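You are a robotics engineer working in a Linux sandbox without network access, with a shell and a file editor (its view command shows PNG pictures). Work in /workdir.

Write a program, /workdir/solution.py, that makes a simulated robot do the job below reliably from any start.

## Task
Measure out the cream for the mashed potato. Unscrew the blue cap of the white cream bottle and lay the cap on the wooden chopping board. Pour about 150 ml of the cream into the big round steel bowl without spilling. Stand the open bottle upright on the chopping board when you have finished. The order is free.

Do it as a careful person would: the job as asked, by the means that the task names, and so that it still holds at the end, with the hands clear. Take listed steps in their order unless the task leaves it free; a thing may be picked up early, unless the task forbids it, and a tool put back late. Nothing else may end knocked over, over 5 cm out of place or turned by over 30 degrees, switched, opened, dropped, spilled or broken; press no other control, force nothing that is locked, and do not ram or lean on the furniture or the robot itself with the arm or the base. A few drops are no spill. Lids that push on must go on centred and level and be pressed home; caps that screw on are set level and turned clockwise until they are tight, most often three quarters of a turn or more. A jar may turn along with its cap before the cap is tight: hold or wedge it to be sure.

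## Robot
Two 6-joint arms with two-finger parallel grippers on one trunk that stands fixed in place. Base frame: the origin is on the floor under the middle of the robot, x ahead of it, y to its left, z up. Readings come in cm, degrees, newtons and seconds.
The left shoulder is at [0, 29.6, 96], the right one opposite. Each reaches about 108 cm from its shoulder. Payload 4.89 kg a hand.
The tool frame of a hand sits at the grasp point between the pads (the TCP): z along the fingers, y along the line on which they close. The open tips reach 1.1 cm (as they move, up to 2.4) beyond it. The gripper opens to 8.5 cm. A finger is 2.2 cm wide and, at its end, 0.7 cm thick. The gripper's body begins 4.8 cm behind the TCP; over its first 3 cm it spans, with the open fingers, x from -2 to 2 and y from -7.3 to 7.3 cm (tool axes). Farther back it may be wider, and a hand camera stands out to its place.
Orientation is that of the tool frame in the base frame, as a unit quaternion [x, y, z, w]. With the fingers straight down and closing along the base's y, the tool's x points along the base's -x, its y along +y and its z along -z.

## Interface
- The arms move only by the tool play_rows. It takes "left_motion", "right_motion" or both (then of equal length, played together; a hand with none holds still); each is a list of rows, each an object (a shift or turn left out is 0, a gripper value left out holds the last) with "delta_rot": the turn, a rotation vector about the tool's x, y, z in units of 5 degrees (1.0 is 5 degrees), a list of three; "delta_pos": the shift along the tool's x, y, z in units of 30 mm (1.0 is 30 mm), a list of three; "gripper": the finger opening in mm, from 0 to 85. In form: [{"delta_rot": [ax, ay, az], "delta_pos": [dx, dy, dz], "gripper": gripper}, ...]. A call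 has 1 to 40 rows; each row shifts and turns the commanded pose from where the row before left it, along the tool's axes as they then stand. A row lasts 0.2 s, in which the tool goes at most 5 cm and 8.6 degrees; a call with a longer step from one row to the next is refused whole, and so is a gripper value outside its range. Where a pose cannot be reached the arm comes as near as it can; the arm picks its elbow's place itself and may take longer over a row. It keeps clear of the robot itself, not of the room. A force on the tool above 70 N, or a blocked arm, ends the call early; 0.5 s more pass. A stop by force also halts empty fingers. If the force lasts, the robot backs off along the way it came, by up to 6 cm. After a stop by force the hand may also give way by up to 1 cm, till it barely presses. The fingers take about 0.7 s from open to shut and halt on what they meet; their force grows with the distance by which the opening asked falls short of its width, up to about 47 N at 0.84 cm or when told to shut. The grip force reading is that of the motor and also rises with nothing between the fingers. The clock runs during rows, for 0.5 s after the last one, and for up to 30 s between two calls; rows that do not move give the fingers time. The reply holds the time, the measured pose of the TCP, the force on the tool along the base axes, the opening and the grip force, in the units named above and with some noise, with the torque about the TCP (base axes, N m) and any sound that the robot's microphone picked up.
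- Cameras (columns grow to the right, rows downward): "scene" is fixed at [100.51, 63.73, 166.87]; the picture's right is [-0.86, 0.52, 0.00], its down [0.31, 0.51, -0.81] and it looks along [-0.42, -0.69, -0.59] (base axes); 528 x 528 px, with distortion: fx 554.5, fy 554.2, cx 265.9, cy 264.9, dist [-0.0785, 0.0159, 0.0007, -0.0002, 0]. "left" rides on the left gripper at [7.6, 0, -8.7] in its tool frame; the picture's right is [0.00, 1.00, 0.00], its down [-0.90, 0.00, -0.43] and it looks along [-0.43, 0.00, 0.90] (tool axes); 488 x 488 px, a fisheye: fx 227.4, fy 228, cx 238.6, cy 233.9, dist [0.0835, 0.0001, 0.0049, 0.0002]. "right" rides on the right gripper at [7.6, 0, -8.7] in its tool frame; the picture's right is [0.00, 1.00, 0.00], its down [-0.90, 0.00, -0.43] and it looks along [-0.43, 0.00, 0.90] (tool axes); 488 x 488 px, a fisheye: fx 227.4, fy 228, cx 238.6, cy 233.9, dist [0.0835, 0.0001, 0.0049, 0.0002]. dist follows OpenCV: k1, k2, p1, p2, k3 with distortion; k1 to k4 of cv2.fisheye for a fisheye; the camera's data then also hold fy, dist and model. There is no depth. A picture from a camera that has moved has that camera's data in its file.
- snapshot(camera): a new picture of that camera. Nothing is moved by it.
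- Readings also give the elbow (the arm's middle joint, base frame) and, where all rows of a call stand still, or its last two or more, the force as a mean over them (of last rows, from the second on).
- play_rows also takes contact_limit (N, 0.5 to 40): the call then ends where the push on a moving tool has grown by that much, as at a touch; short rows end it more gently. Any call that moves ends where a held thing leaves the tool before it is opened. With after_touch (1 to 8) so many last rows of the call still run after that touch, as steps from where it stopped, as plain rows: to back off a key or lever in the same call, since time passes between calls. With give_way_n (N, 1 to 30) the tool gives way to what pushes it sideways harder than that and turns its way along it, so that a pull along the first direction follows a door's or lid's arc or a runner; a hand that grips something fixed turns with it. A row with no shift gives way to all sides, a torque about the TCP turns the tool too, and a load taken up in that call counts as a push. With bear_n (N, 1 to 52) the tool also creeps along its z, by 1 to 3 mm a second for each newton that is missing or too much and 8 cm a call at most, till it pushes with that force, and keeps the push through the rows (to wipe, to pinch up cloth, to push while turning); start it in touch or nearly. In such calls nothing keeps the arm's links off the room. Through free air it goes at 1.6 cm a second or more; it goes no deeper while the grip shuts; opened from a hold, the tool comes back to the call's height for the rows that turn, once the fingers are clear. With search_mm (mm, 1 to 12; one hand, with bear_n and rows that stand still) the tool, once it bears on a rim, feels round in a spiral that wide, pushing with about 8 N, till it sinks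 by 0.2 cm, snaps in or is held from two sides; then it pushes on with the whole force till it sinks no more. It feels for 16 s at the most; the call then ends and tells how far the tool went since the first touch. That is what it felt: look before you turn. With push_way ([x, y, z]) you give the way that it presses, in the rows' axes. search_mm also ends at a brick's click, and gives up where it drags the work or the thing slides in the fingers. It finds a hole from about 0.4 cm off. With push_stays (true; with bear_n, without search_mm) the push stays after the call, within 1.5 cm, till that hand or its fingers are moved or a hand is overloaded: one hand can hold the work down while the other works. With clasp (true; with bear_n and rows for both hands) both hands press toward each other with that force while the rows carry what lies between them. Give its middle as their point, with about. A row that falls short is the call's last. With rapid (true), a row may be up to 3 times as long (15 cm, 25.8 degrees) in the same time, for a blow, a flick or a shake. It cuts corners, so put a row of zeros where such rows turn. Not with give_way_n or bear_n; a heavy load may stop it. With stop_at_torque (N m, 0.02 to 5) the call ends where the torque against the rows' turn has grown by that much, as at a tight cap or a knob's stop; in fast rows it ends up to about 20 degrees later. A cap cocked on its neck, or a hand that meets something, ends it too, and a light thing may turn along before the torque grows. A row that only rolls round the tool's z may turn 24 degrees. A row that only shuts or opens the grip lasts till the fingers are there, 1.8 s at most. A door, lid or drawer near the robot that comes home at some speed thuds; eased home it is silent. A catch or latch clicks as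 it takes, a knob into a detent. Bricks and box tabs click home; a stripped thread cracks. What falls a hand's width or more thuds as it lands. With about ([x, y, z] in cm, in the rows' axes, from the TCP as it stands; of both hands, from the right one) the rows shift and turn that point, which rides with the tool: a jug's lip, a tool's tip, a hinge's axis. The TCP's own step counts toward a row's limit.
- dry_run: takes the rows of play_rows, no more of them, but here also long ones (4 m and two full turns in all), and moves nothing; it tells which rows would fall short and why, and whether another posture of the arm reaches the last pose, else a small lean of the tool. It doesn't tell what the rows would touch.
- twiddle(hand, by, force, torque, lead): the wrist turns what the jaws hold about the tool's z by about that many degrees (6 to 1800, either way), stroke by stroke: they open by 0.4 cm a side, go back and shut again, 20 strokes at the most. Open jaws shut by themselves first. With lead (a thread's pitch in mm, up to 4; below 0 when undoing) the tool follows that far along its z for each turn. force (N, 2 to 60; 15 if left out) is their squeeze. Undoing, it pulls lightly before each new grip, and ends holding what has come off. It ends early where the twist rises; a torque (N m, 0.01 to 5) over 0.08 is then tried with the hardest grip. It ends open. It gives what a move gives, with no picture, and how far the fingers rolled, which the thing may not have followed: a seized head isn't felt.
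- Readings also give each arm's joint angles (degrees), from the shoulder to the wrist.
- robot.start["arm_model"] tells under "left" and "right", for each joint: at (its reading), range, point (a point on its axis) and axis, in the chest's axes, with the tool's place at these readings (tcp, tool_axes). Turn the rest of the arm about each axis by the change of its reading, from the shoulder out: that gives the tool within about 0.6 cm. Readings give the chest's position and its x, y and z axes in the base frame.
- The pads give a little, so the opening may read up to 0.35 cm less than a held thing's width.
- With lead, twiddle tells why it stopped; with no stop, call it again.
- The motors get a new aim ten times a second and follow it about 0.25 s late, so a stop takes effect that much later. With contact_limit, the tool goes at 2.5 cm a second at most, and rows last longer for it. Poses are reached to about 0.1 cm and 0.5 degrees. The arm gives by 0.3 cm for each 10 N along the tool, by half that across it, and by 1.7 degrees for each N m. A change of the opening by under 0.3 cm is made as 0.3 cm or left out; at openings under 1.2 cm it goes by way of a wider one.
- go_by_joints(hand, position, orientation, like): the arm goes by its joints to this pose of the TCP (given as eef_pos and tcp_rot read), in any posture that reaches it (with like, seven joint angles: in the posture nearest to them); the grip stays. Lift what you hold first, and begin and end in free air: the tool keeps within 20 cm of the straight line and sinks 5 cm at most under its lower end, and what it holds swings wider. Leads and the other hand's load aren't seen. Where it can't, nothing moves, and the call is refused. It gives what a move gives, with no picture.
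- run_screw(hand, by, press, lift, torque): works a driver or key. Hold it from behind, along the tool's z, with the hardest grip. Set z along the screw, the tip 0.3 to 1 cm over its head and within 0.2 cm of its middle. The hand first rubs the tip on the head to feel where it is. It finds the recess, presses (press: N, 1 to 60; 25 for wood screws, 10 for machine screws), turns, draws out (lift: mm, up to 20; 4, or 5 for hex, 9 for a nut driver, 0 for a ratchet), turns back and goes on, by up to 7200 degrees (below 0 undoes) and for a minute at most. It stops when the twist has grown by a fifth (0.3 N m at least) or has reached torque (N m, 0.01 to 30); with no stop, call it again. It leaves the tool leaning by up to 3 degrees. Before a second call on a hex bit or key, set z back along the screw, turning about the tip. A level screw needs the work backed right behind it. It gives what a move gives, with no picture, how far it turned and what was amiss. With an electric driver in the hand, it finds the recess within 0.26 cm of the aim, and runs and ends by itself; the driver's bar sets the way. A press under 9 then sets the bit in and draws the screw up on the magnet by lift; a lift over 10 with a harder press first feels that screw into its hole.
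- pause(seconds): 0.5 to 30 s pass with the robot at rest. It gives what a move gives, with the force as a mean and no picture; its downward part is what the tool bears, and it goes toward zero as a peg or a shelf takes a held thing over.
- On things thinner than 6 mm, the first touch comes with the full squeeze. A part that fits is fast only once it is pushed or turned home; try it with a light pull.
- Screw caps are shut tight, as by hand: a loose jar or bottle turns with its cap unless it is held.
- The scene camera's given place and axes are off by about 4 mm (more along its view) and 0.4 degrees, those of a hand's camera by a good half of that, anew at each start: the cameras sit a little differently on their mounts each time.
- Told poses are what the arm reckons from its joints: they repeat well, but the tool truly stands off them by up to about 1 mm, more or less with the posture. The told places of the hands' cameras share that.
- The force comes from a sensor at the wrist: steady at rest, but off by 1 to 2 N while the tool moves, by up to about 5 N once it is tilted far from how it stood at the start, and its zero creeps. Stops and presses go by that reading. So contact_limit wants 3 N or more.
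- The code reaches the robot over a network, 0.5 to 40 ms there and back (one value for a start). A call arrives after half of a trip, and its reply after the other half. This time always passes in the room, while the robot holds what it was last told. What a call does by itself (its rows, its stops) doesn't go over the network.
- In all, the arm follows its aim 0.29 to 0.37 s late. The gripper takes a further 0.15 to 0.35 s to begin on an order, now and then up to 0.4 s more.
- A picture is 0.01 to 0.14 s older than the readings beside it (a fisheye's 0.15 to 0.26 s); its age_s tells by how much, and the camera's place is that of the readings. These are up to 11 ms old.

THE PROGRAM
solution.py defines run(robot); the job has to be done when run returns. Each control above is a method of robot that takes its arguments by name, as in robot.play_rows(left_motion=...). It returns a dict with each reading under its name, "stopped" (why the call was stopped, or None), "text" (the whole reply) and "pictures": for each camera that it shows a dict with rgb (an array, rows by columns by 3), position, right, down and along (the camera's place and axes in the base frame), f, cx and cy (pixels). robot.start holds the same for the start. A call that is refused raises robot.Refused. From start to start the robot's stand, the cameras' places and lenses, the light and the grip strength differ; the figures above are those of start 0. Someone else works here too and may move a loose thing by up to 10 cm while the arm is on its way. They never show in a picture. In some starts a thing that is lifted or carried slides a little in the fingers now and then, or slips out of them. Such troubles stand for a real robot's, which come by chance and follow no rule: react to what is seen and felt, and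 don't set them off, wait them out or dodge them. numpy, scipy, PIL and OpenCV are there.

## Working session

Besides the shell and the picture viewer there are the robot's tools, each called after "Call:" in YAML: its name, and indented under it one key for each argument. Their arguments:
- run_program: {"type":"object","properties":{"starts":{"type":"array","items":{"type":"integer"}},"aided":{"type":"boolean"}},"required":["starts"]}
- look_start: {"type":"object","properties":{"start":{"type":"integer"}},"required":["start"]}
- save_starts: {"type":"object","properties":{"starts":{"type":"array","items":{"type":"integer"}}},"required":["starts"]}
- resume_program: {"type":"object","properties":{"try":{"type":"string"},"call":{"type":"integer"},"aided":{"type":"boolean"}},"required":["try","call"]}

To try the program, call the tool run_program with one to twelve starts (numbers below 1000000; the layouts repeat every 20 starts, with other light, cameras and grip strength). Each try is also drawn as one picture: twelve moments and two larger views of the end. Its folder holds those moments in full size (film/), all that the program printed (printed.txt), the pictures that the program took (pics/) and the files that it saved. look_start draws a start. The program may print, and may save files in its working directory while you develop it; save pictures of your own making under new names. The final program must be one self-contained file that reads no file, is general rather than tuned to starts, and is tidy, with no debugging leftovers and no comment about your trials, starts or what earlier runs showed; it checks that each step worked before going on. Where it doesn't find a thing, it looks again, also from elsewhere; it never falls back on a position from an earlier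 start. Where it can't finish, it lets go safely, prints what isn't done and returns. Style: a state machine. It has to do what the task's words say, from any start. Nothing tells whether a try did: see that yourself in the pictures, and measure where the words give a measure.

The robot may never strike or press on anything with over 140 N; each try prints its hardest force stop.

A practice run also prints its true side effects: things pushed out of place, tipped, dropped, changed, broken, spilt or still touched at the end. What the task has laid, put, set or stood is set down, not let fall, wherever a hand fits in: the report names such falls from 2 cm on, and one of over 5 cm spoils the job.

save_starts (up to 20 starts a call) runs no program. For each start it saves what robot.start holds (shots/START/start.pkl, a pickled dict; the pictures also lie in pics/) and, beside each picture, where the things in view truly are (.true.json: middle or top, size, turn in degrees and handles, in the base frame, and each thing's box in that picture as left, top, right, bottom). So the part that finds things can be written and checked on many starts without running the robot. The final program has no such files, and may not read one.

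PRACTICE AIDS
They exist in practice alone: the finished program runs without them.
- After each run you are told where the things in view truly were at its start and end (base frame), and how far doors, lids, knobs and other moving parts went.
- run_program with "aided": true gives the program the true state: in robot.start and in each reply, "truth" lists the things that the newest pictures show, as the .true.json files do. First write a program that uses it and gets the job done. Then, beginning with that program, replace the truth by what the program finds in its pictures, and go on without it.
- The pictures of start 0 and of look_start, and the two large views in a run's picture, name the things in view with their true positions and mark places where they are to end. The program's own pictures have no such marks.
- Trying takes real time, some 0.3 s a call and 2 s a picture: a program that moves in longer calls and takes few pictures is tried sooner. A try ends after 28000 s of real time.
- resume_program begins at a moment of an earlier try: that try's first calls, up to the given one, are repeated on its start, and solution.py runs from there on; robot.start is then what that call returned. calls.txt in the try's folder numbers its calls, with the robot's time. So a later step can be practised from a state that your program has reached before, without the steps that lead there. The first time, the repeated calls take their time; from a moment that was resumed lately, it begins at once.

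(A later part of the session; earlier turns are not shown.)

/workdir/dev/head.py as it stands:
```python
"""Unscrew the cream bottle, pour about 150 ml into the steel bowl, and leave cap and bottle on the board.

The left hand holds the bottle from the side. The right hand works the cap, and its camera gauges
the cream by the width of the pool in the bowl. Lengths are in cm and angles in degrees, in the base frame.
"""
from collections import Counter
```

Call:
run_program:
  starts: [54,55,56,57,58,59,60,61,62,63,64,65]

```text
start 54: the program ran to its end; ended at 121 s after 93 calls; force stops 0; side effects: none; picture: runs/018_start54/film.png
truly, at the start (base frame, cm): cream bottle middle [70.8, -3.5, 98.7], turned 65.0 degrees; steel mixing bowl middle [73.0, 27.0, 95.9], turned 90.0 degrees; chopping board top [73.0, -29.8, 93.2], turned 90.0 degrees; cream cap middle [70.8, -3.5, 107.0], turned 65.0 degrees
truly, at the end (base frame, cm): cream bottle middle [70.6, -3.4, 98.7], turned 57.0 degrees; steel mixing bowl middle [73.0, 27.0, 95.9], turned 90.0 degrees; chopping board top [73.0, -29.8, 93.2], turned 90.0 degrees; salt mill head middle [78.5, -2.0, 102.2], turned to 0.0 degrees (shut 0.0, open 360.0); salt mill middle [78.5, -2.0, 94.9], turned 90.0 degrees; pepper mill head middle [85.8, -2.8, 102.2], turned to 0.0 degrees (shut 0.0, open 360.0); pepper mill middle [85.8, -2.8, 94.9], turned 90.0 degrees; cream cap middle [72.2, -35.0, 94.0], turned -45.0 degrees; end-grain chopping board middle [73.0, -29.8, 91.6], turned 87.0 degrees
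truly, parts that move: salt mill head turns from 0 (shut) to 360 (open) degrees: 0 at the start, 0 to 0 on the way, 0 at the end; pepper mill head turns from 0 (shut) to 360 (open) degrees: 0 at the start, 0 to 0 on the way, 0 at the end
Giving up: the steel bowl is not to be seen
Not done: pour about 150 ml; stand the open bottle on the board. The bowl holds about 0 ml.

start 55: the program ran to its end; ended at 203 s after 168 calls; force stops 0; side effects: none; picture: runs/018_start55/film.png
truly, at the start (base frame, cm): cream bottle middle [65.8, -3.5, 98.7], turned 65.0 degrees; steel mixing bowl middle [68.0, 27.0, 95.9], turned 90.0 degrees; chopping board top [68.0, -29.8, 93.2], turned 90.0 degrees; cream cap middle [65.8, -3.5, 107.0], turned 65.0 degrees
truly, at the end (base frame, cm): cream bottle middle [66.3, -25.4, 102.0], turned 54.0 degrees; steel mixing bowl middle [68.0, 27.0, 95.9], turned 90.0 degrees; chopping board top [68.0, -29.8, 93.2], turned 90.0 degrees; salt mill head middle [73.5, -2.0, 102.2], turned to 0.0 degrees (shut 0.0, open 360.0); cream cap middle [66.8, -37.1, 94.0], turned -47.0 degrees; salt mill middle [73.5, -2.0, 94.9], turned 90.0 degrees; end-grain chopping board middle [68.0, -29.8, 91.6], turned 88.0 degrees; pepper mill head middle [80.8, -2.8, 102.2], turned to 0.0 degrees (shut 0.0, open 360.0); pepper mill middle [80.8, -2.8, 94.9], turned 90.0 degrees
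truly, parts that move: salt mill head turns from 0 (shut) to 360 (open) degrees: 0 at the start, 0 to 0 on the way, 0 at the end; pepper mill head turns from 0 (shut) to 360 (open) degrees: 0 at the start, 0 to 0 on the way, 0 at the end
All done. The bowl holds about 150 ml.

start 56: the program ran to its end; ended at 211 s after 187 calls; force stops 0; side effects: none; picture: runs/018_start56/film.png
truly, at the start (base frame, cm): cream bottle middle [70.8, -3.5, 98.7], turned 65.0 degrees; steel mixing bowl middle [73.0, 27.0, 95.9], turned 90.0 degrees; chopping board top [73.0, -29.8, 93.2], turned 90.0 degrees; cream cap middle [70.8, -3.5, 107.0], turned 65.0 degrees
truly, at the end (base frame, cm): cream bottle middle [71.9, -24.0, 102.0], turned 57.0 degrees; steel mixing bowl middle [73.0, 27.0, 95.9], turned 90.0 degrees; chopping board top [73.0, -29.8, 93.2], turned 90.0 degrees; salt mill head middle [79.2, -1.7, 102.2], turned to 0.0 degrees (shut 0.0, open 360.0); cream cap middle [73.1, -36.4, 94.0], turned -46.0 degrees; end-grain chopping board middle [73.0, -29.8, 91.6], turned 88.0 degrees; salt mill middle [79.2, -1.7, 94.9], turned 96.0 degrees; pepper mill head middle [85.8, -2.8, 102.2], turned to 0.0 degrees (shut 0.0, open 360.0)
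truly, parts that move: salt mill head turns from 0 (shut) to 360 (open) degrees: 0 at the start, 0 to 0 on the way, 0 at the end; pepper mill head turns from 0 (shut) to 360 (open) degrees: 0 at the start, 0 to 0 on the way, 0 at the end
All done. The bowl holds about 146 ml.

start 57: the program ran to its end; ended at 179 s after 146 calls; force stops 0; side effects: none; picture: runs/018_start57/film.png
truly, at the start (base frame, cm): cream bottle middle [65.8, -3.5, 98.7], turned 65.0 degrees; steel mixing bowl middle [68.0, 27.0, 95.9], turned 90.0 degrees; chopping board top [68.0, -29.8, 93.2], turned 90.0 degrees; cream cap middle [65.8, -3.5, 107.0], turned 65.0 degrees; end-grain chopping board middle [68.0, -29.8, 91.6], turned 88.0 degrees
truly, at the end (base frame, cm): cream bottle middle [66.4, -25.4, 102.0], turned 54.0 degrees; steel mixing bowl middle [68.0, 27.0, 95.9], turned 90.0 degrees; chopping board top [68.0, -29.8, 93.2], turned 90.0 degrees; salt mill head middle [73.5, -2.0, 102.2], turned to 0.0 degrees (shut 0.0, open 360.0); cream cap middle [68.0, -37.3, 94.0], turned -47.0 degrees; salt mill middle [73.5, -2.0, 94.9], turned 90.0 degrees; pepper mill head middle [80.8, -2.8, 102.2], turned to 0.0 degrees (shut 0.0, open 360.0); end-grain chopping board middle [68.0, -29.8, 91.6], turned 88.0 degrees; pepper mill middle [80.8, -2.8, 94.9], turned 90.0 degrees
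truly, parts that move: salt mill head turns from 0 (shut) to 360 (open) degrees: 0 at the start, 0 to 0 on the way, 0 at the end; pepper mill head turns from 0 (shut) to 360 (open) degrees: 0 at the start, 0 to 0 on the way, 0 at the end
All done. The bowl holds about 150 ml.

start 58: the program ran to its end; ended at 198 s after 164 calls; force stops 0; side effects: none; picture: runs/018_start58/film.png
truly, at the start (base frame, cm): cream bottle middle [65.8, -3.5, 98.7], turned 65.0 degrees; steel mixing bowl middle [68.0, 27.0, 95.9], turned 90.0 degrees; chopping board top [68.0, -29.8, 93.2], turned 90.0 degrees; cream cap middle [65.8, -3.5, 107.0], turned 65.0 degrees; salt mill head middle [73.5, -2.0, 102.2], turned to 0.0 degrees (shut 0.0, open 360.0); end-grain chopping board middle [68.0, -29.8, 91.6], turned 87.0 degrees; salt mill middle [73.5, -2.0, 94.9], turned 90.0 degrees
truly, at the end (base frame, cm): cream bottle middle [66.3, -25.8, 102.0], turned 53.0 degrees; steel mixing bowl middle [68.0, 27.0, 95.9], turned 90.0 degrees; chopping board top [68.0, -29.8, 93.2], turned 90.0 degrees; salt mill head middle [73.5, -2.0, 102.2], turned to 0.0 degrees (shut 0.0, open 360.0); cream cap middle [67.5, -37.6, 94.0], turned -48.0 degrees; salt mill middle [73.5, -2.0, 94.9], turned 90.0 degrees; end-grain chopping board middle [68.0, -29.8, 91.6], turned 88.0 degrees; pepper mill head middle [80.8, -2.8, 102.2], turned to 0.0 degrees (shut 0.0, open 360.0); pepper mill middle [80.8, -2.8, 94.9], turned 90.0 degrees
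truly, parts that move: salt mill head turns from 0 (shut) to 360 (open) degrees: 0 at the start, 0 to 0 on the way, 0 at the end; pepper mill head turns from 0 (shut) to 360 (open) degrees: 0 at the start, 0 to 0 on the way, 0 at the end
All done. The bowl holds about 149 ml.

start 59: the program ran to its end; ended at 202 s after 165 calls; force stops 0; side effects: none; picture: runs/018_start59/film.png
truly, at the start (base frame, cm): cream bottle middle [65.8, -3.5, 98.7], turned 65.0 degrees; steel mixing bowl middle [68.0, 27.0, 95.9], turned 90.0 degrees; chopping board top [68.0, -29.8, 93.2], turned 90.0 degrees; cream cap middle [65.8, -3.5, 107.0], turned 65.0 degrees; salt mill head middle [73.5, -2.0, 102.2], turned to 0.0 degrees (shut 0.0, open 360.0)
truly, at the end (base frame, cm): cream bottle middle [68.1, -25.9, 102.0], turned 54.0 degrees; steel mixing bowl middle [68.0, 27.0, 95.9], turned 90.0 degrees; chopping board top [68.0, -29.8, 93.2], turned 90.0 degrees; salt mill head middle [73.5, -2.0, 102.2], turned to 0.0 degrees (shut 0.0, open 360.0); cream cap middle [68.8, -37.1, 94.0], turned -60.0 degrees; salt mill middle [73.5, -2.0, 94.9], turned 90.0 degrees; end-grain chopping board middle [68.0, -29.8, 91.6], turned 88.0 degrees; pepper mill head middle [80.8, -2.8, 102.2], turned to 0.0 degrees (shut 0.0, open 360.0); pepper mill middle [80.8, -2.8, 94.9], turned 90.0 degrees
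truly, parts that move: salt mill head turns from 0 (shut) to 360 (open) degrees: 0 at the start, 0 to 0 on the way, 0 at the end; pepper mill head turns from 0 (shut) to 360 (open) degrees: 0 at the start, 0 to 0 on the way, 0 at the end
All done. The bowl holds about 149 ml.

start 60: the program ran to its end; ended at 191 s after 162 calls; force stops 0; side effects: none; picture: runs/018_start60/film.png
truly, at the start (base frame, cm): cream bottle middle [65.8, -8.5, 98.7], turned 65.0 degrees; steel mixing bowl middle [68.0, 22.0, 95.9], turned 90.0 degrees; chopping board top [68.0, -34.8, 93.2], turned 90.0 degrees; cream cap middle [65.8, -8.5, 107.0], turned 65.0 degrees; salt mill head middle [73.5, -7.0, 102.2], turned to 0.0 degrees (shut 0.0, open 360.0); end-grain chopping board middle [68.0, -34.8, 91.6], turned 88.0 degrees
truly, at the end (base frame, cm): cream bottle middle [66.9, -29.2, 102.0], turned 54.0 degrees; steel mixing bowl middle [68.0, 22.0, 95.9], turned 90.0 degrees; chopping board top [68.0, -34.8, 93.2], turned 90.0 degrees; salt mill head middle [73.5, -7.0, 102.2], turned to 0.0 degrees (shut 0.0, open 360.0); cream cap middle [68.1, -41.3, 94.0], turned -46.0 degrees; end-grain chopping board middle [68.0, -34.8, 91.6], turned 88.0 degrees; salt mill middle [73.5, -7.0, 94.9], turned 90.0 degrees; pepper mill head middle [80.8, -7.8, 102.2], turned to 0.0 degrees (shut 0.0, open 360.0); pepper mill middle [80.8, -7.8, 94.9], turned 90.0 degrees
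truly, parts that move: salt mill head turns from 0 (shut) to 360 (open) degrees: 0 at the start, 0 to 0 on the way, 0 at the end; pepper mill head turns from 0 (shut) to 360 (open) degrees: 0 at the start, 0 to 0 on the way, 0 at the end
All done. The bowl holds about 149 ml.

start 61: the program ran to its end; ended at 184 s after 157 calls; force stops 0; side effects: none; picture: runs/018_start61/film.png
truly, at the start (base frame, cm): cream bottle middle [60.8, -3.5, 98.7], turned 65.0 degrees; steel mixing bowl middle [63.0, 27.0, 95.9], turned 90.0 degrees; chopping board top [63.0, -29.8, 93.2], turned 90.0 degrees; cream cap middle [60.8, -3.5, 107.0], turned 65.0 degrees; salt mill head middle [68.5, -2.0, 102.2], turned to 0.0 degrees (shut 0.0, open 360.0)
truly, at the end (base frame, cm): cream bottle middle [62.2, -25.8, 102.0], turned 52.0 degrees; steel mixing bowl middle [63.0, 27.0, 95.9], turned 90.0 degrees; chopping board top [63.0, -29.8, 93.2], turned 90.0 degrees; salt mill head middle [68.5, -2.0, 102.2], turned to 0.0 degrees (shut 0.0, open 360.0); salt mill middle [68.5, -2.0, 94.9], turned 90.0 degrees; pepper mill head middle [75.8, -2.8, 102.2], turned to 0.0 degrees (shut 0.0, open 360.0); cream cap middle [63.3, -37.5, 94.0], turned -48.0 degrees; end-grain chopping board middle [63.0, -29.8, 91.6], turned 87.0 degrees; pepper mill middle [75.8, -2.8, 94.9], turned 90.0 degrees; butter block middle [65.0, -58.2, 93.2]
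truly, parts that move: salt mill head turns from 0 (shut) to 360 (open) degrees: 0 at the start, 0 to 0 on the way, 0 at the end; pepper mill head turns from 0 (shut) to 360 (open) degrees: 0 at the start, 0 to 0 on the way, 0 at the end
All done. The bowl holds about 150 ml.

start 62: the program ran to its end; ended at 188 s after 157 calls; force stops 0; side effects: none; picture: runs/018_start62/film.png
truly, at the start (base frame, cm): cream bottle middle [70.8, -3.5, 98.7], turned 65.0 degrees; steel mixing bowl middle [73.0, 27.0, 95.9], turned 90.0 degrees; chopping board top [73.0, -29.8, 93.2], turned 90.0 degrees; cream cap middle [70.8, -3.5, 107.0], turned 65.0 degrees
truly, at the end (base frame, cm): cream bottle middle [71.8, -24.2, 102.0], turned 57.0 degrees; steel mixing bowl middle [73.0, 27.0, 95.9], turned 90.0 degrees; chopping board top [73.0, -29.8, 93.2], turned 90.0 degrees; salt mill head middle [78.5, -2.0, 102.2], turned to 0.0 degrees (shut 0.0, open 360.0); cream cap middle [72.9, -36.8, 94.0], turned -46.0 degrees; end-grain chopping board middle [73.0, -29.8, 91.6], turned 88.0 degrees; salt mill middle [78.5, -2.0, 94.9], turned 90.0 degrees; pepper mill head middle [85.8, -2.8, 102.2], turned to 0.0 degrees (shut 0.0, open 360.0)
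truly, parts that move: salt mill head turns from 0 (shut) to 360 (open) degrees: 0 at the start, 0 to 0 on the way, 0 at the end; pepper mill head turns from 0 (shut) to 360 (open) degrees: 0 at the start, 0 to 0 on the way, 0 at the end
All done. The bowl holds about 147 ml.

start 63: the program ran to its end; ended at 184 s after 159 calls; force stops 0; side effects: none; picture: runs/018_start63/film.png
truly, at the start (base frame, cm): cream bottle middle [65.8, -3.5, 98.7], turned 65.0 degrees; steel mixing bowl middle [68.0, 27.0, 95.9], turned 90.0 degrees; chopping board top [68.0, -29.8, 93.2], turned 90.0 degrees; cream cap middle [65.8, -3.5, 107.0], turned 65.0 degrees; salt mill head middle [73.5, -2.0, 102.2], turned to 0.0 degrees (shut 0.0, open 360.0); end-grain chopping board middle [68.0, -29.8, 91.6], turned 88.0 degrees; salt mill middle [73.5, -2.0, 94.9], turned 90.0 degrees; pepper mill head middle [80.8, -2.8, 102.2], turned to 0.0 degrees (shut 0.0, open 360.0)
truly, at the end (base frame, cm): cream bottle middle [66.8, -25.5, 102.0], turned 53.0 degrees; steel mixing bowl middle [68.0, 27.0, 95.9], turned 90.0 degrees; chopping board top [68.0, -29.8, 93.2], turned 90.0 degrees; salt mill head middle [73.5, -2.0, 102.2], turned to 0.0 degrees (shut 0.0, open 360.0); cream cap middle [67.7, -36.5, 94.0], turned -47.0 degrees; salt mill middle [73.5, -2.0, 94.9], turned 90.0 degrees; end-grain chopping board middle [68.0, -29.8, 91.6], turned 88.0 degrees; pepper mill head middle [80.8, -2.8, 102.2], turned to 0.0 degrees (shut 0.0, open 360.0); pepper mill middle [80.8, -2.8, 94.9], turned 90.0 degrees
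truly, parts that move: salt mill head turns from 0 (shut) to 360 (open) degrees: 0 at the start, 0 to 0 on the way, 0 at the end; pepper mill head turns from 0 (shut) to 360 (open) degrees: 0 at the start, 0 to 0 on the way, 0 at the end
All done. The bowl holds about 151 ml.

start 64: the program ran to its end; ended at 193 s after 165 calls; force stops 0; side effects: none; picture: runs/018_start64/film.png
truly, at the start (base frame, cm): cream bottle middle [65.8, -8.5, 98.7], turned 65.0 degrees; steel mixing bowl middle [68.0, 22.0, 95.9], turned 90.0 degrees; chopping board top [68.0, -34.8, 93.2], turned 90.0 degrees; cream cap middle [65.8, -8.5, 107.0], turned 65.0 degrees
truly, at the end (base frame, cm): cream bottle middle [66.3, -30.1, 102.0], turned 51.0 degrees; steel mixing bowl middle [68.0, 22.0, 95.9], turned 90.0 degrees; chopping board top [68.0, -34.8, 93.2], turned 90.0 degrees; salt mill head middle [73.5, -7.0, 102.2], turned to 0.0 degrees (shut 0.0, open 360.0); cream cap middle [67.9, -42.1, 94.0], turned -50.0 degrees; salt mill middle [73.5, -7.0, 94.9], turned 90.0 degrees; end-grain chopping board middle [68.0, -34.8, 91.6], turned 88.0 degrees; pepper mill head middle [80.8, -7.8, 102.2], turned to 0.0 degrees (shut 0.0, open 360.0); pepper mill middle [80.8, -7.8, 94.9], turned 90.0 degrees
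truly, parts that move: salt mill head turns from 0 (shut) to 360 (open) degrees: 0 at the start, 0 to 0 on the way, 0 at the end; pepper mill head turns from 0 (shut) to 360 (open) degrees: 0 at the start, 0 to 0 on the way, 0 at the end
All done. The bowl holds about 150 ml.

start 65: the program ran to its end; ended at 188 s after 159 calls; force stops 0; side effects: none; picture: runs/018_start65/film.png
truly, at the start (base frame, cm): cream bottle middle [60.8, -3.5, 98.7], turned 65.0 degrees; steel mixing bowl middle [63.0, 27.0, 95.9], turned 90.0 degrees; chopping board top [63.0, -29.8, 93.2], turned 90.0 degrees; cream cap middle [60.8, -3.5, 107.0], turned 65.0 degrees; salt mill head middle [68.5, -2.0, 102.2], turned to 0.0 degrees (shut 0.0, open 360.0); salt mill middle [68.5, -2.0, 94.9], turned 90.0 degrees; pepper mill head middle [75.8, -2.8, 102.2], turned to 0.0 degrees (shut 0.0, open 360.0)
truly, at the end (base frame, cm): cream bottle middle [62.0, -24.6, 102.0], turned 52.0 degrees; steel mixing bowl middle [63.0, 27.0, 95.9], turned 90.0 degrees; chopping board top [63.0, -29.8, 93.2], turned 90.0 degrees; salt mill head middle [68.5, -2.0, 102.2], turned to 0.0 degrees (shut 0.0, open 360.0); salt mill middle [68.5, -2.0, 94.9], turned 90.0 degrees; pepper mill head middle [75.8, -2.8, 102.2], turned to 0.0 degrees (shut 0.0, open 360.0); cream cap middle [63.2, -36.4, 94.0], turned -47.0 degrees; end-grain chopping board middle [63.0, -29.8, 91.6], turned 87.0 degrees; pepper mill middle [75.8, -2.8, 94.9], turned 90.0 degrees; butter block middle [65.0, -58.2, 93.2]
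truly, parts that move: salt mill head turns from 0 (shut) to 360 (open) degrees: 0 at the start, 0 to 0 on the way, 0 at the end; pepper mill head turns from 0 (shut) to 360 (open) degrees: 0 at the start, 0 to 0 on the way, 0 at the end
All done. The bowl holds about 152 ml.
```

```bash
cd /workdir && wc -l dev/head.py dev/vis.py dev/job.py && ls runs | tail -30
```

```text
    7 dev/head.py
  349 dev/vis.py
  735 dev/job.py
 1091 total
016_start48
016_start49
016_start50
016_start51
016_start52
016_start53
017_start0
017_start1
017_start12
017_start13
017_start15
017_start16
017_start18
017_start19
017_start2
017_start3
017_start4
017_start6
018_start54
018_start55
018_start56
018_start57
018_start58
018_start59
018_start60
018_start61
018_start62
018_start63
018_start64
018_start65
```

```bash
cd /workdir && cat dev/head.py dev/vis.py
```

```text
"""Unscrew the cream bottle, pour about 150 ml into the steel bowl, and leave cap and bottle on the board.

The left hand holds the bottle from the side. The right hand works the cap, and its camera gauges
the cream by the width of the pool in the bowl. Lengths are in cm and angles in degrees, in the base frame.
"""
from collections import Counter

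import cv2
import numpy as np
from scipy.ndimage import gaussian_filter1d, map_coordinates
from scipy.optimize import least_squares, minimize
from scipy.signal import fftconvolve
from scipy.spatial.transform import Rotation

# Sizes of the things (cm).
BOTTLE_HEIGHT, BOTTLE_RADIUS, NECK_RADIUS = 17.4, 3.45, 2.55
SHOULDER_HEIGHTS = (12.7, 15.2)
CAP_RADIUS, CAP_HEIGHT, CAPPED_HEIGHT = 3.15, 1.4, 17.7
BOWL_RADIUS, BOWL_HEIGHT = 14.7, 11.8
BOARD_LENGTH, BOARD_WIDTH, BOARD_HEIGHT = 43.6, 31.5, 3.3
MILL_RADIUS, MILL_HEIGHT = 2.7, 14.6
UP = np.array([0.0, 0.0, 1.0])


def circle(count):
    angle = np.arange(count) * 2 * np.pi / count
    return np.stack([np.cos(angle), np.sin(angle), np.zeros(count)], axis=1)


class View:
    """A picture with its camera's model."""

    def __init__(self, picture):
        self.rgb = np.asarray(picture["rgb"], np.float32)
        self.position = np.array(picture["position"], float)
        self.axes = np.array([picture["right"], picture["down"], picture["along"]], float)
        self.focal = np.array([picture["f"], picture.get("fy", picture["f"])], float)
        self.centre = np.array([picture["cx"], picture["cy"]], float)
        self.dist = np.array(picture.get("dist", np.zeros(5)), float)
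        self.fisheye = picture.get("model") == "fisheye"

    def project(self, points):
        local = (np.asarray(points, float) - self.position) @ self.axes.T
        xy, depth = local[..., :2], local[..., 2]
        k = self.dist
        if self.fisheye:
            off = np.maximum(np.linalg.norm(xy, axis=-1), 1e-9)
            angle = np.arctan2(off, depth)
            a2 = angle ** 2
            bent = angle * (1 + a2 * (k[0] + a2 * (k[1] + a2 * (k[2] + a2 * k[3]))))
            flat = xy * (bent / off)[..., None]
        else:
            x, y = np.moveaxis(xy / np.maximum(depth, 1e-3)[..., None], -1, 0)
            r2 = np.minimum(x * x + y * y, 2.0)
            gain = 1 + r2 * (k[0] + r2 * (k[1] + r2 * k[4]))
            flat = np.stack([x * gain + 2 * k[2] * x * y + k[3] * (r2 + 2 * x * x),
                             y * gain + 2 * k[3] * x * y + k[2] * (r2 + 2 * y * y)], axis=-1)
        return flat * self.focal + self.centre

    def rays(self, pixels):
        matrix = np.array([[self.focal[0], 0, self.centre[0]], [0, self.focal[1], self.centre[1]], [0, 0, 1]])
        undo = cv2.fisheye.undistortPoints if self.fisheye else cv2.undistortPoints
        flat = undo(np.asarray(pixels, float).reshape(-1, 1, 2), matrix, self.dist).reshape(-1, 2)
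        ways = np.c_[flat, np.ones(len(flat))] @ self.axes
        return ways / np.linalg.norm(ways, axis=1, keepdims=True)

    def sample(self, points, image=None):
        """The picture's values at a 2-D array of points, and which of these lie in view."""
        pixels = self.project(points).astype(np.float32)
        height, width = self.rgb.shape[:2]
        seen = (pixels > 2).all(-1) & (pixels < [width - 3, height - 3]).all(-1)
        if self.fisheye:
            seen &= np.linalg.norm(pixels - self.centre, axis=-1) < 1.15 * self.focal[0]
        values = cv2.remap(self.rgb if image is None else image, pixels, None, cv2.INTER_LINEAR,
                           borderMode=cv2.BORDER_REPLICATE)
        return values, seen


def level_grid(centre, reach, height, step):
    """Points of a level square: rows run along x, columns along y."""
    offsets = np.arange(-reach, reach + step / 2, step)
    x, y = np.meshgrid(centre[0] + offsets, centre[1] + offsets, indexing="ij")
    return np.stack([x, y, np.full_like(x, height)], axis=-1)


# ---- the cap

DIRECTIONS = circle(24)[:, :2]
CAP_EDGES = np.vstack([CAP_RADIUS * circle(48), CAP_RADIUS * circle(48) - CAP_HEIGHT * UP])


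def deep_blue(view):
    """1 for each pixel that is much bluer than the picture's bright, grey things, and not sky blue."""
    red, green, blue = np.moveaxis(cv2.GaussianBlur(view.rgb, (0, 0), 0.7), -1, 0)
    blueness = (blue - 5) / np.maximum(np.maximum(red, green), 1)
    grey = np.percentile(blueness[green >= np.percentile(green, 60)], 75)
    return ((blueness > np.clip(1.3 * grey, 1.2, 1.5)) & (green < 1.6 * red + 12)).astype(np.uint8)


def blue_outlines(view):
    """How far each deep blue patch reaches in each of DIRECTIONS."""
    mask = cv2.morphologyEx(deep_blue(view), cv2.MORPH_CLOSE, np.ones((3, 3), np.uint8))
    mask = cv2.morphologyEx(mask, cv2.MORPH_OPEN, np.ones((3, 3), np.uint8))
    outlines = []
    for contour in cv2.findContours(mask, cv2.RETR_EXTERNAL, cv2.CHAIN_APPROX_NONE)[0]:
        area = cv2.contourArea(contour)
        if area > 60 and area > 0.7 * cv2.contourArea(cv2.convexHull(contour)):
            outlines.append((contour[:, 0] @ DIRECTIONS.T).max(0))
    return outlines


def outline_gap(view, outline, top):
    """The gap (cm) between an outline and that of a level cap whose top's middle is at `top`."""
    reach = (view.project(top + CAP_EDGES) @ DIRECTIONS.T).max(0)
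    return (reach - outline) * np.linalg.norm(top - view.position) / view.focal[0]


def fit_cap(sights, guess):
    fit = least_squares(lambda top: np.concatenate([outline_gap(v, o, top) for v, o in sights]),
                        guess, loss="soft_l1", f_scale=0.15, max_nfev=30)
    return fit.x, float(np.sqrt(np.mean(fit.fun ** 2)))


def cap_candidates(view):
    """(misfit, top, outline) of each blue patch that has the cap's shape, placed by its size."""
    found = []
    for outline in blue_outlines(view):
        middle = 2 * outline @ DIRECTIONS / len(DIRECTIONS)
        width = (outline[:12] + outline[12:]).max()
        distance = 2 * CAP_RADIUS * view.focal[0] / width
        top, misfit = fit_cap([(view, outline)], view.position + distance * view.rays(middle)[0])
        found.append((misfit, top, outline))
    return sorted(found, key=lambda item: item[0])


def locate_cap(views, allowed, near=None):
    """The middle of the cap's top from all views that agree on it, or None."""
    found = [(misfit, top, view, outline) for view in views for misfit, top, outline in cap_candidates(view)
             if misfit < 0.3 and allowed(top)]
    best = None
    for misfit, top, view, outline in found:
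        sights = [(view, outline)]
        for other in views:
            if other is view:
                continue
            matches = [candidate[2:] for candidate in found if candidate[2] is other]
            misfits = [fit_cap([sights[0], match], top)[1] for match in matches]
            if matches and min(misfits) < 0.7:
                sights.append(matches[np.argmin(misfits)])
        rank = misfit - len(sights) + (0 if near is None else 0.01 * np.linalg.norm(top - near))
        if best is None or rank < best[0]:
            best = (rank, sights, top)
    return None if best is None else fit_cap(best[1], best[2])[0]


def cap_share(view, top):
    """How much of the outline of a cap at `top` is filled with its blue."""
    outline = np.zeros(view.rgb.shape[:2], np.uint8)
    cv2.fillConvexPoly(outline, cv2.convexHull(view.project(top + CAP_EDGES).astype(np.int32)), 1)
    return (outline & deep_blue(view)).sum() / max(outline.sum(), 1)


# ---- edges: the open bottle, the bowl's rim, the mills

def edge_field(image, blur, floor):
    """Edges as complex numbers: size 0 to 1, angle twice that of the edge's normal (from rows to columns)."""
    smooth = cv2.GaussianBlur(np.log(image + 25), (0, 0), blur)
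    slope = (cv2.Sobel(smooth, cv2.CV_32F, 0, 1) + 1j * cv2.Sobel(smooth, cv2.CV_32F, 1, 0)) / 8
    return (slope ** 2).mean(-1) / ((np.abs(slope) ** 2).mean(-1) + floor ** 2)


# Straight edges of an open finger's pad in the tool frame; the other finger mirrors them.
PAD_EDGES = np.array([[(-1.12, 4.3, -2.04), (-1.12, 4.3, 0.46)], [(1.08, 5.2, -0.24), (1.08, 4.84, 0.66)],
                      [(1.08, 4.35, 0.8), (1.08, 4.87, 0.78)], [(0.58, 4.28, 1.11), (-0.52, 4.28, 1.11)]])


def mount_error(view, tcp, axes):
    """How far a hand's camera truly sits from its told place (tool axes), seen from its own open pads."""
    edges = np.vstack([PAD_EDGES, PAD_EDGES * [1, -1, 1]])
    points = edges[:, :1] + np.linspace(0, 1, 8)[:, None] * (edges[:, 1:] - edges[:, :1])
    field = edge_field(view.rgb, 1.0, 0.08)

    def scores(errors):
        pixels = view.project(tcp + (points - errors[:, None, None]) @ axes.T)
        tangent = np.gradient(pixels[..., 1] + 1j * pixels[..., 0], axis=2)
        values = map_coordinates(field, [pixels[..., 1], pixels[..., 0]], order=1)
        return -(values * np.exp(-2j * np.angle(tangent))).real.mean((1, 2))

    ticks = np.arange(-8, 9) * 0.1
    errors = np.stack(np.meshgrid(ticks, ticks, ticks), axis=-1).reshape(-1, 3)
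    first = errors[np.argmax(scores(errors))]
    fit = minimize(lambda error: -scores(error[None])[0], first, method="Nelder-Mead",
                   options={"initial_simplex": first + np.vstack([np.zeros(3), 0.05 * np.eye(3)]), "xatol": 0.005})
    return fit.x, -fit.fun


def bottle_outline(view, feet):
    """Pixel curves (left side, right side, mouth) of the upper part of open bottles upright on `feet`."""
    heights = np.r_[np.linspace(8.5, 12.2, 8), np.linspace(12.7, BOTTLE_HEIGHT, 16)]
    radii = np.interp(heights, SHOULDER_HEIGHTS, (BOTTLE_RADIUS, NECK_RADIUS))
    toward = view.position - feet
    facing = np.arctan2(toward[:, 1], toward[:, 0])[:, None]
    graze = np.arccos(np.minimum(radii / np.linalg.norm(toward[:, :2], axis=1)[:, None], 0.99))
    sweep = np.linspace(-1.0, 1.0, 18)
    curves = []
    for angle, radius, height in ((facing - graze, radii, heights), (facing + graze, radii, heights),
                                  (facing + sweep, NECK_RADIUS, BOTTLE_HEIGHT)):
        offsets = np.stack([radius * np.cos(angle), radius * np.sin(angle), height + 0 * angle], axis=-1)
        curves.append(view.project(feet[:, None] + offsets))
    return curves


def fit_bottle(view, guess, axes, reach):
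    """The foot of the open bottle, searched within `reach` along `axes` from a guess, and its score (0 to 1)."""
    foot, score = np.array(guess, float), 0.0
    scale = view.focal[0] / np.linalg.norm((foot - view.position)[:2])
    step = max(0.25, (np.prod(np.maximum(reach, 0.3)) * 8 / 6000) ** (1 / 3))
    for span, step in ((np.array(reach, float), step), (1.5 * step * np.ones(3), 0.3 * step)):
        field = edge_field(view.rgb, float(np.clip(0.35 * step * scale, 1.0, 3.0)), 0.006)
        ticks = [np.arange(-int(s / step), int(s / step) + 1) * step for s in span]
        feet = foot + np.stack(np.meshgrid(*ticks), axis=-1).reshape(-1, 3) @ np.asarray(axes)
        scores = []
        for curve in bottle_outline(view, feet):
            tangent = np.gradient(curve[..., 1] + 1j * curve[..., 0], axis=1)
            column, row = np.moveaxis(np.clip(np.rint(curve).astype(int), 0, np.array(field.shape[::-1]) - 1), -1, 0)
            scores.append(-(field[row, column] * np.exp(-2j * np.angle(tangent))).real.mean(1))
        scores = np.mean(scores, axis=0)
        foot, score = feet[np.argmax(scores)], float(scores.max())
    return foot, score


def ring_scores(view, grid, radii):
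    """For each point of a level grid: how well edges run round it at these radii (0 to 1)."""
    step = grid[1, 0, 0] - grid[0, 0, 0]
    image, seen = view.sample(grid)
    half = int(max(radii) / step) + 3
    offsets = np.arange(-half, half + 1) * step
    place = offsets[:, None] + 1j * offsets[None, :]
    ring = sum(np.exp(-0.5 * ((np.abs(place) - radius) / (0.7 * step)) ** 2) for radius in radii)
    kernel = ring * np.exp(-2j * np.angle(place)) / ring.sum()
    return fftconvolve(seen * edge_field(image, 1.0, 0.02), kernel, mode="same").real


def find_bowl(view, around, reach, counter):
    """The middle of the bowl's rim and its score (0 to 1)."""
    grid = level_grid(around, reach + BOWL_RADIUS, counter + BOWL_HEIGHT, 0.3)
    score = ring_scores(view, grid, [BOWL_RADIUS - 0.1, BOWL_RADIUS - 1.1])
    best = np.unravel_index(np.argmax(score), score.shape)
    return grid[best], float(score[best])


def fit_rim(view, rim):
    """The rim's middle in all three axes from its outer edge, near a guess, and how much of that edge fits."""
    ways = circle(120)
    radii = np.arange(BOWL_RADIUS - 0.55, BOWL_RADIUS + 0.8, 0.03)
    for _ in range(3):
        values, seen = view.sample(rim + radii[None, :, None] * ways[:, None, :])
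        fall = -gaussian_filter1d(values.mean(-1), 2.5, axis=1, order=1, mode="nearest")
        at = np.argmax(fall, axis=1)
        good = seen.all(1) & (at > 1) & (at < len(radii) - 2) & (fall.max(1) > 0.8)
        if good.sum() < 40:
            return rim, 0.0
        rays = view.rays(view.project(rim + radii[at, None][good] * ways[good]))

        def gaps(middle):
            points = view.position + rays * ((middle[2] - view.position[2]) / rays[:, 2:])
            return np.linalg.norm(points - middle, axis=1) - BOWL_RADIUS

        fit = least_squares(gaps, rim, loss="cauchy", f_scale=0.06)
        rim = fit.x
    return rim, (np.abs(fit.fun) < 0.15).sum() / len(ways)


def locate_rim(view, guesses):
    """The best fit of the rim round these guesses, or None if too little of it is seen."""
    fits = [fit_rim(view, guess) for guess in guesses]
    rim, share = max(fits, key=lambda fit: fit[1])
    return rim if share > 0.29 else None


def find_mills(view, bottle, counter):
    """The middles of the mills' round tops near the bottle."""
    grid = level_grid(bottle, 30, counter + MILL_HEIGHT, 0.2)
    score = ring_scores(view, grid, [MILL_RADIUS - 0.1])
    score[np.linalg.norm(grid[..., :2] - bottle[:2], axis=-1) < BOTTLE_RADIUS + MILL_RADIUS - 1] = 0
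    mills = []
    while score.max() > 0.6 and len(mills) < 4:
        mills.append(grid[np.unravel_index(np.argmax(score), score.shape)])
        score[np.linalg.norm(grid - mills[-1], axis=-1) < 2 * MILL_RADIUS - 0.5] = 0
    return mills


# ---- the board

def wood_likeness(view):
    """0 to 1 for each pixel: how much more orange it is than the grey things in the picture."""
    red, green, blue = np.moveaxis(cv2.GaussianBlur(view.rgb, (0, 0), 1.0) + 12, -1, 0)
    warmth = np.log(red / blue)
    grey = np.percentile(warmth[green > np.percentile(green, 60)], 25)
    return (np.clip((warmth - grey - 0.15) / 0.25, 0, 1) * (green > 0.9 * blue)).astype(np.float32)


def find_board(view, around, reach, counter):
    """The middle of the board's top, the way of its length (to the left), and its score (0 to 1)."""
    step = 0.5
    grid = level_grid(around, reach + 30, counter + BOARD_HEIGHT, step)
    wood, seen = view.sample(grid, wood_likeness(view))
    evidence = (wood - 0.35) * seen
    offsets = np.arange(-60, 61) * step
    x, y = np.meshgrid(offsets, offsets, indexing="ij")
    best = None
    for turn in np.radians(np.arange(0, 180, 3)):
        along, across = x * np.cos(turn) + y * np.sin(turn), y * np.cos(turn) - x * np.sin(turn)
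        shape = ((np.abs(along) < BOARD_LENGTH / 2) & (np.abs(across) < BOARD_WIDTH / 2)).astype(np.float32)
        score = cv2.filter2D(evidence, -1, shape / (0.65 * shape.sum()), borderType=cv2.BORDER_CONSTANT)
        if best is None or score.max() > best[2]:
            best = (grid[np.unravel_index(np.argmax(score), score.shape)],
                    np.array([np.cos(turn), np.sin(turn), 0.0]), float(score.max()))
    return best


# ---- the cream in the bowl

POOL_DEPTH = 10.2       # of the pool's surface under the rim
# The bowl's shape: the radius of a pool at rest, and the ml in it.
POOL_RADII = (5.4, 6.35, 7.35, 7.8, 8.0, 8.2, 8.4, 8.7, 9.4, 10.3)
POOL_VOLUMES = (20, 42, 83, 113, 135, 159, 183, 222, 320, 480)


def sharp_falls(view, middle, radii, ways):
    """How sharply the brightness falls outward (per cm) along each way; smooth glare on steel gives nothing."""
    values = np.log(view.sample(middle + radii[None, :, None] * ways[:, None, :])[0] + 10).mean(-1)
    values = gaussian_filter1d(values, 2.0, axis=0, mode="wrap")
    step = radii[1] - radii[0]
    fine, coarse = (gaussian_filter1d(values, width / step, axis=1, order=1, mode="nearest") for width in (0.1, 0.36))
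    return (coarse - fine) / step


def fit_pool(view, rim):
    """The radius of the round pool of cream, and its score (0 to 1)."""
    step = 0.04
    ways, radii = circle(360), np.arange(1.0, 12.5, step)
    falls, ways = sharp_falls(view, rim - POOL_DEPTH * UP, radii, ways)[::4], ways[::4, :2]
    evidence = np.tanh(falls / 0.12)
    sizes = np.flatnonzero((radii > 4.5) & (radii < POOL_RADII[-1]))
    ticks = np.arange(-15, 16) * 0.1
    score, pool = -1.0, None
    for shift in np.stack(np.meshgrid(ticks, ticks), axis=-1).reshape(-1, 2):
        columns = sizes + np.rint(ways @ shift / step).astype(int)[:, None]
        scores = np.take_along_axis(evidence, columns, axis=1).mean(0)
        if scores.max() > score:
            score, pool = float(scores.max()), np.r_[radii[sizes[np.argmax(scores)]], shift]
    terms = np.c_[np.ones(len(ways)), ways]
    near = np.abs(radii - (terms @ pool)[:, None]) < 0.4
    edge = radii[np.argmax(np.where(near, falls, -np.inf), axis=1)]
    return float(least_squares(lambda guess: terms @ guess - edge, pool, loss="soft_l1", f_scale=0.1).x[0]), score
```

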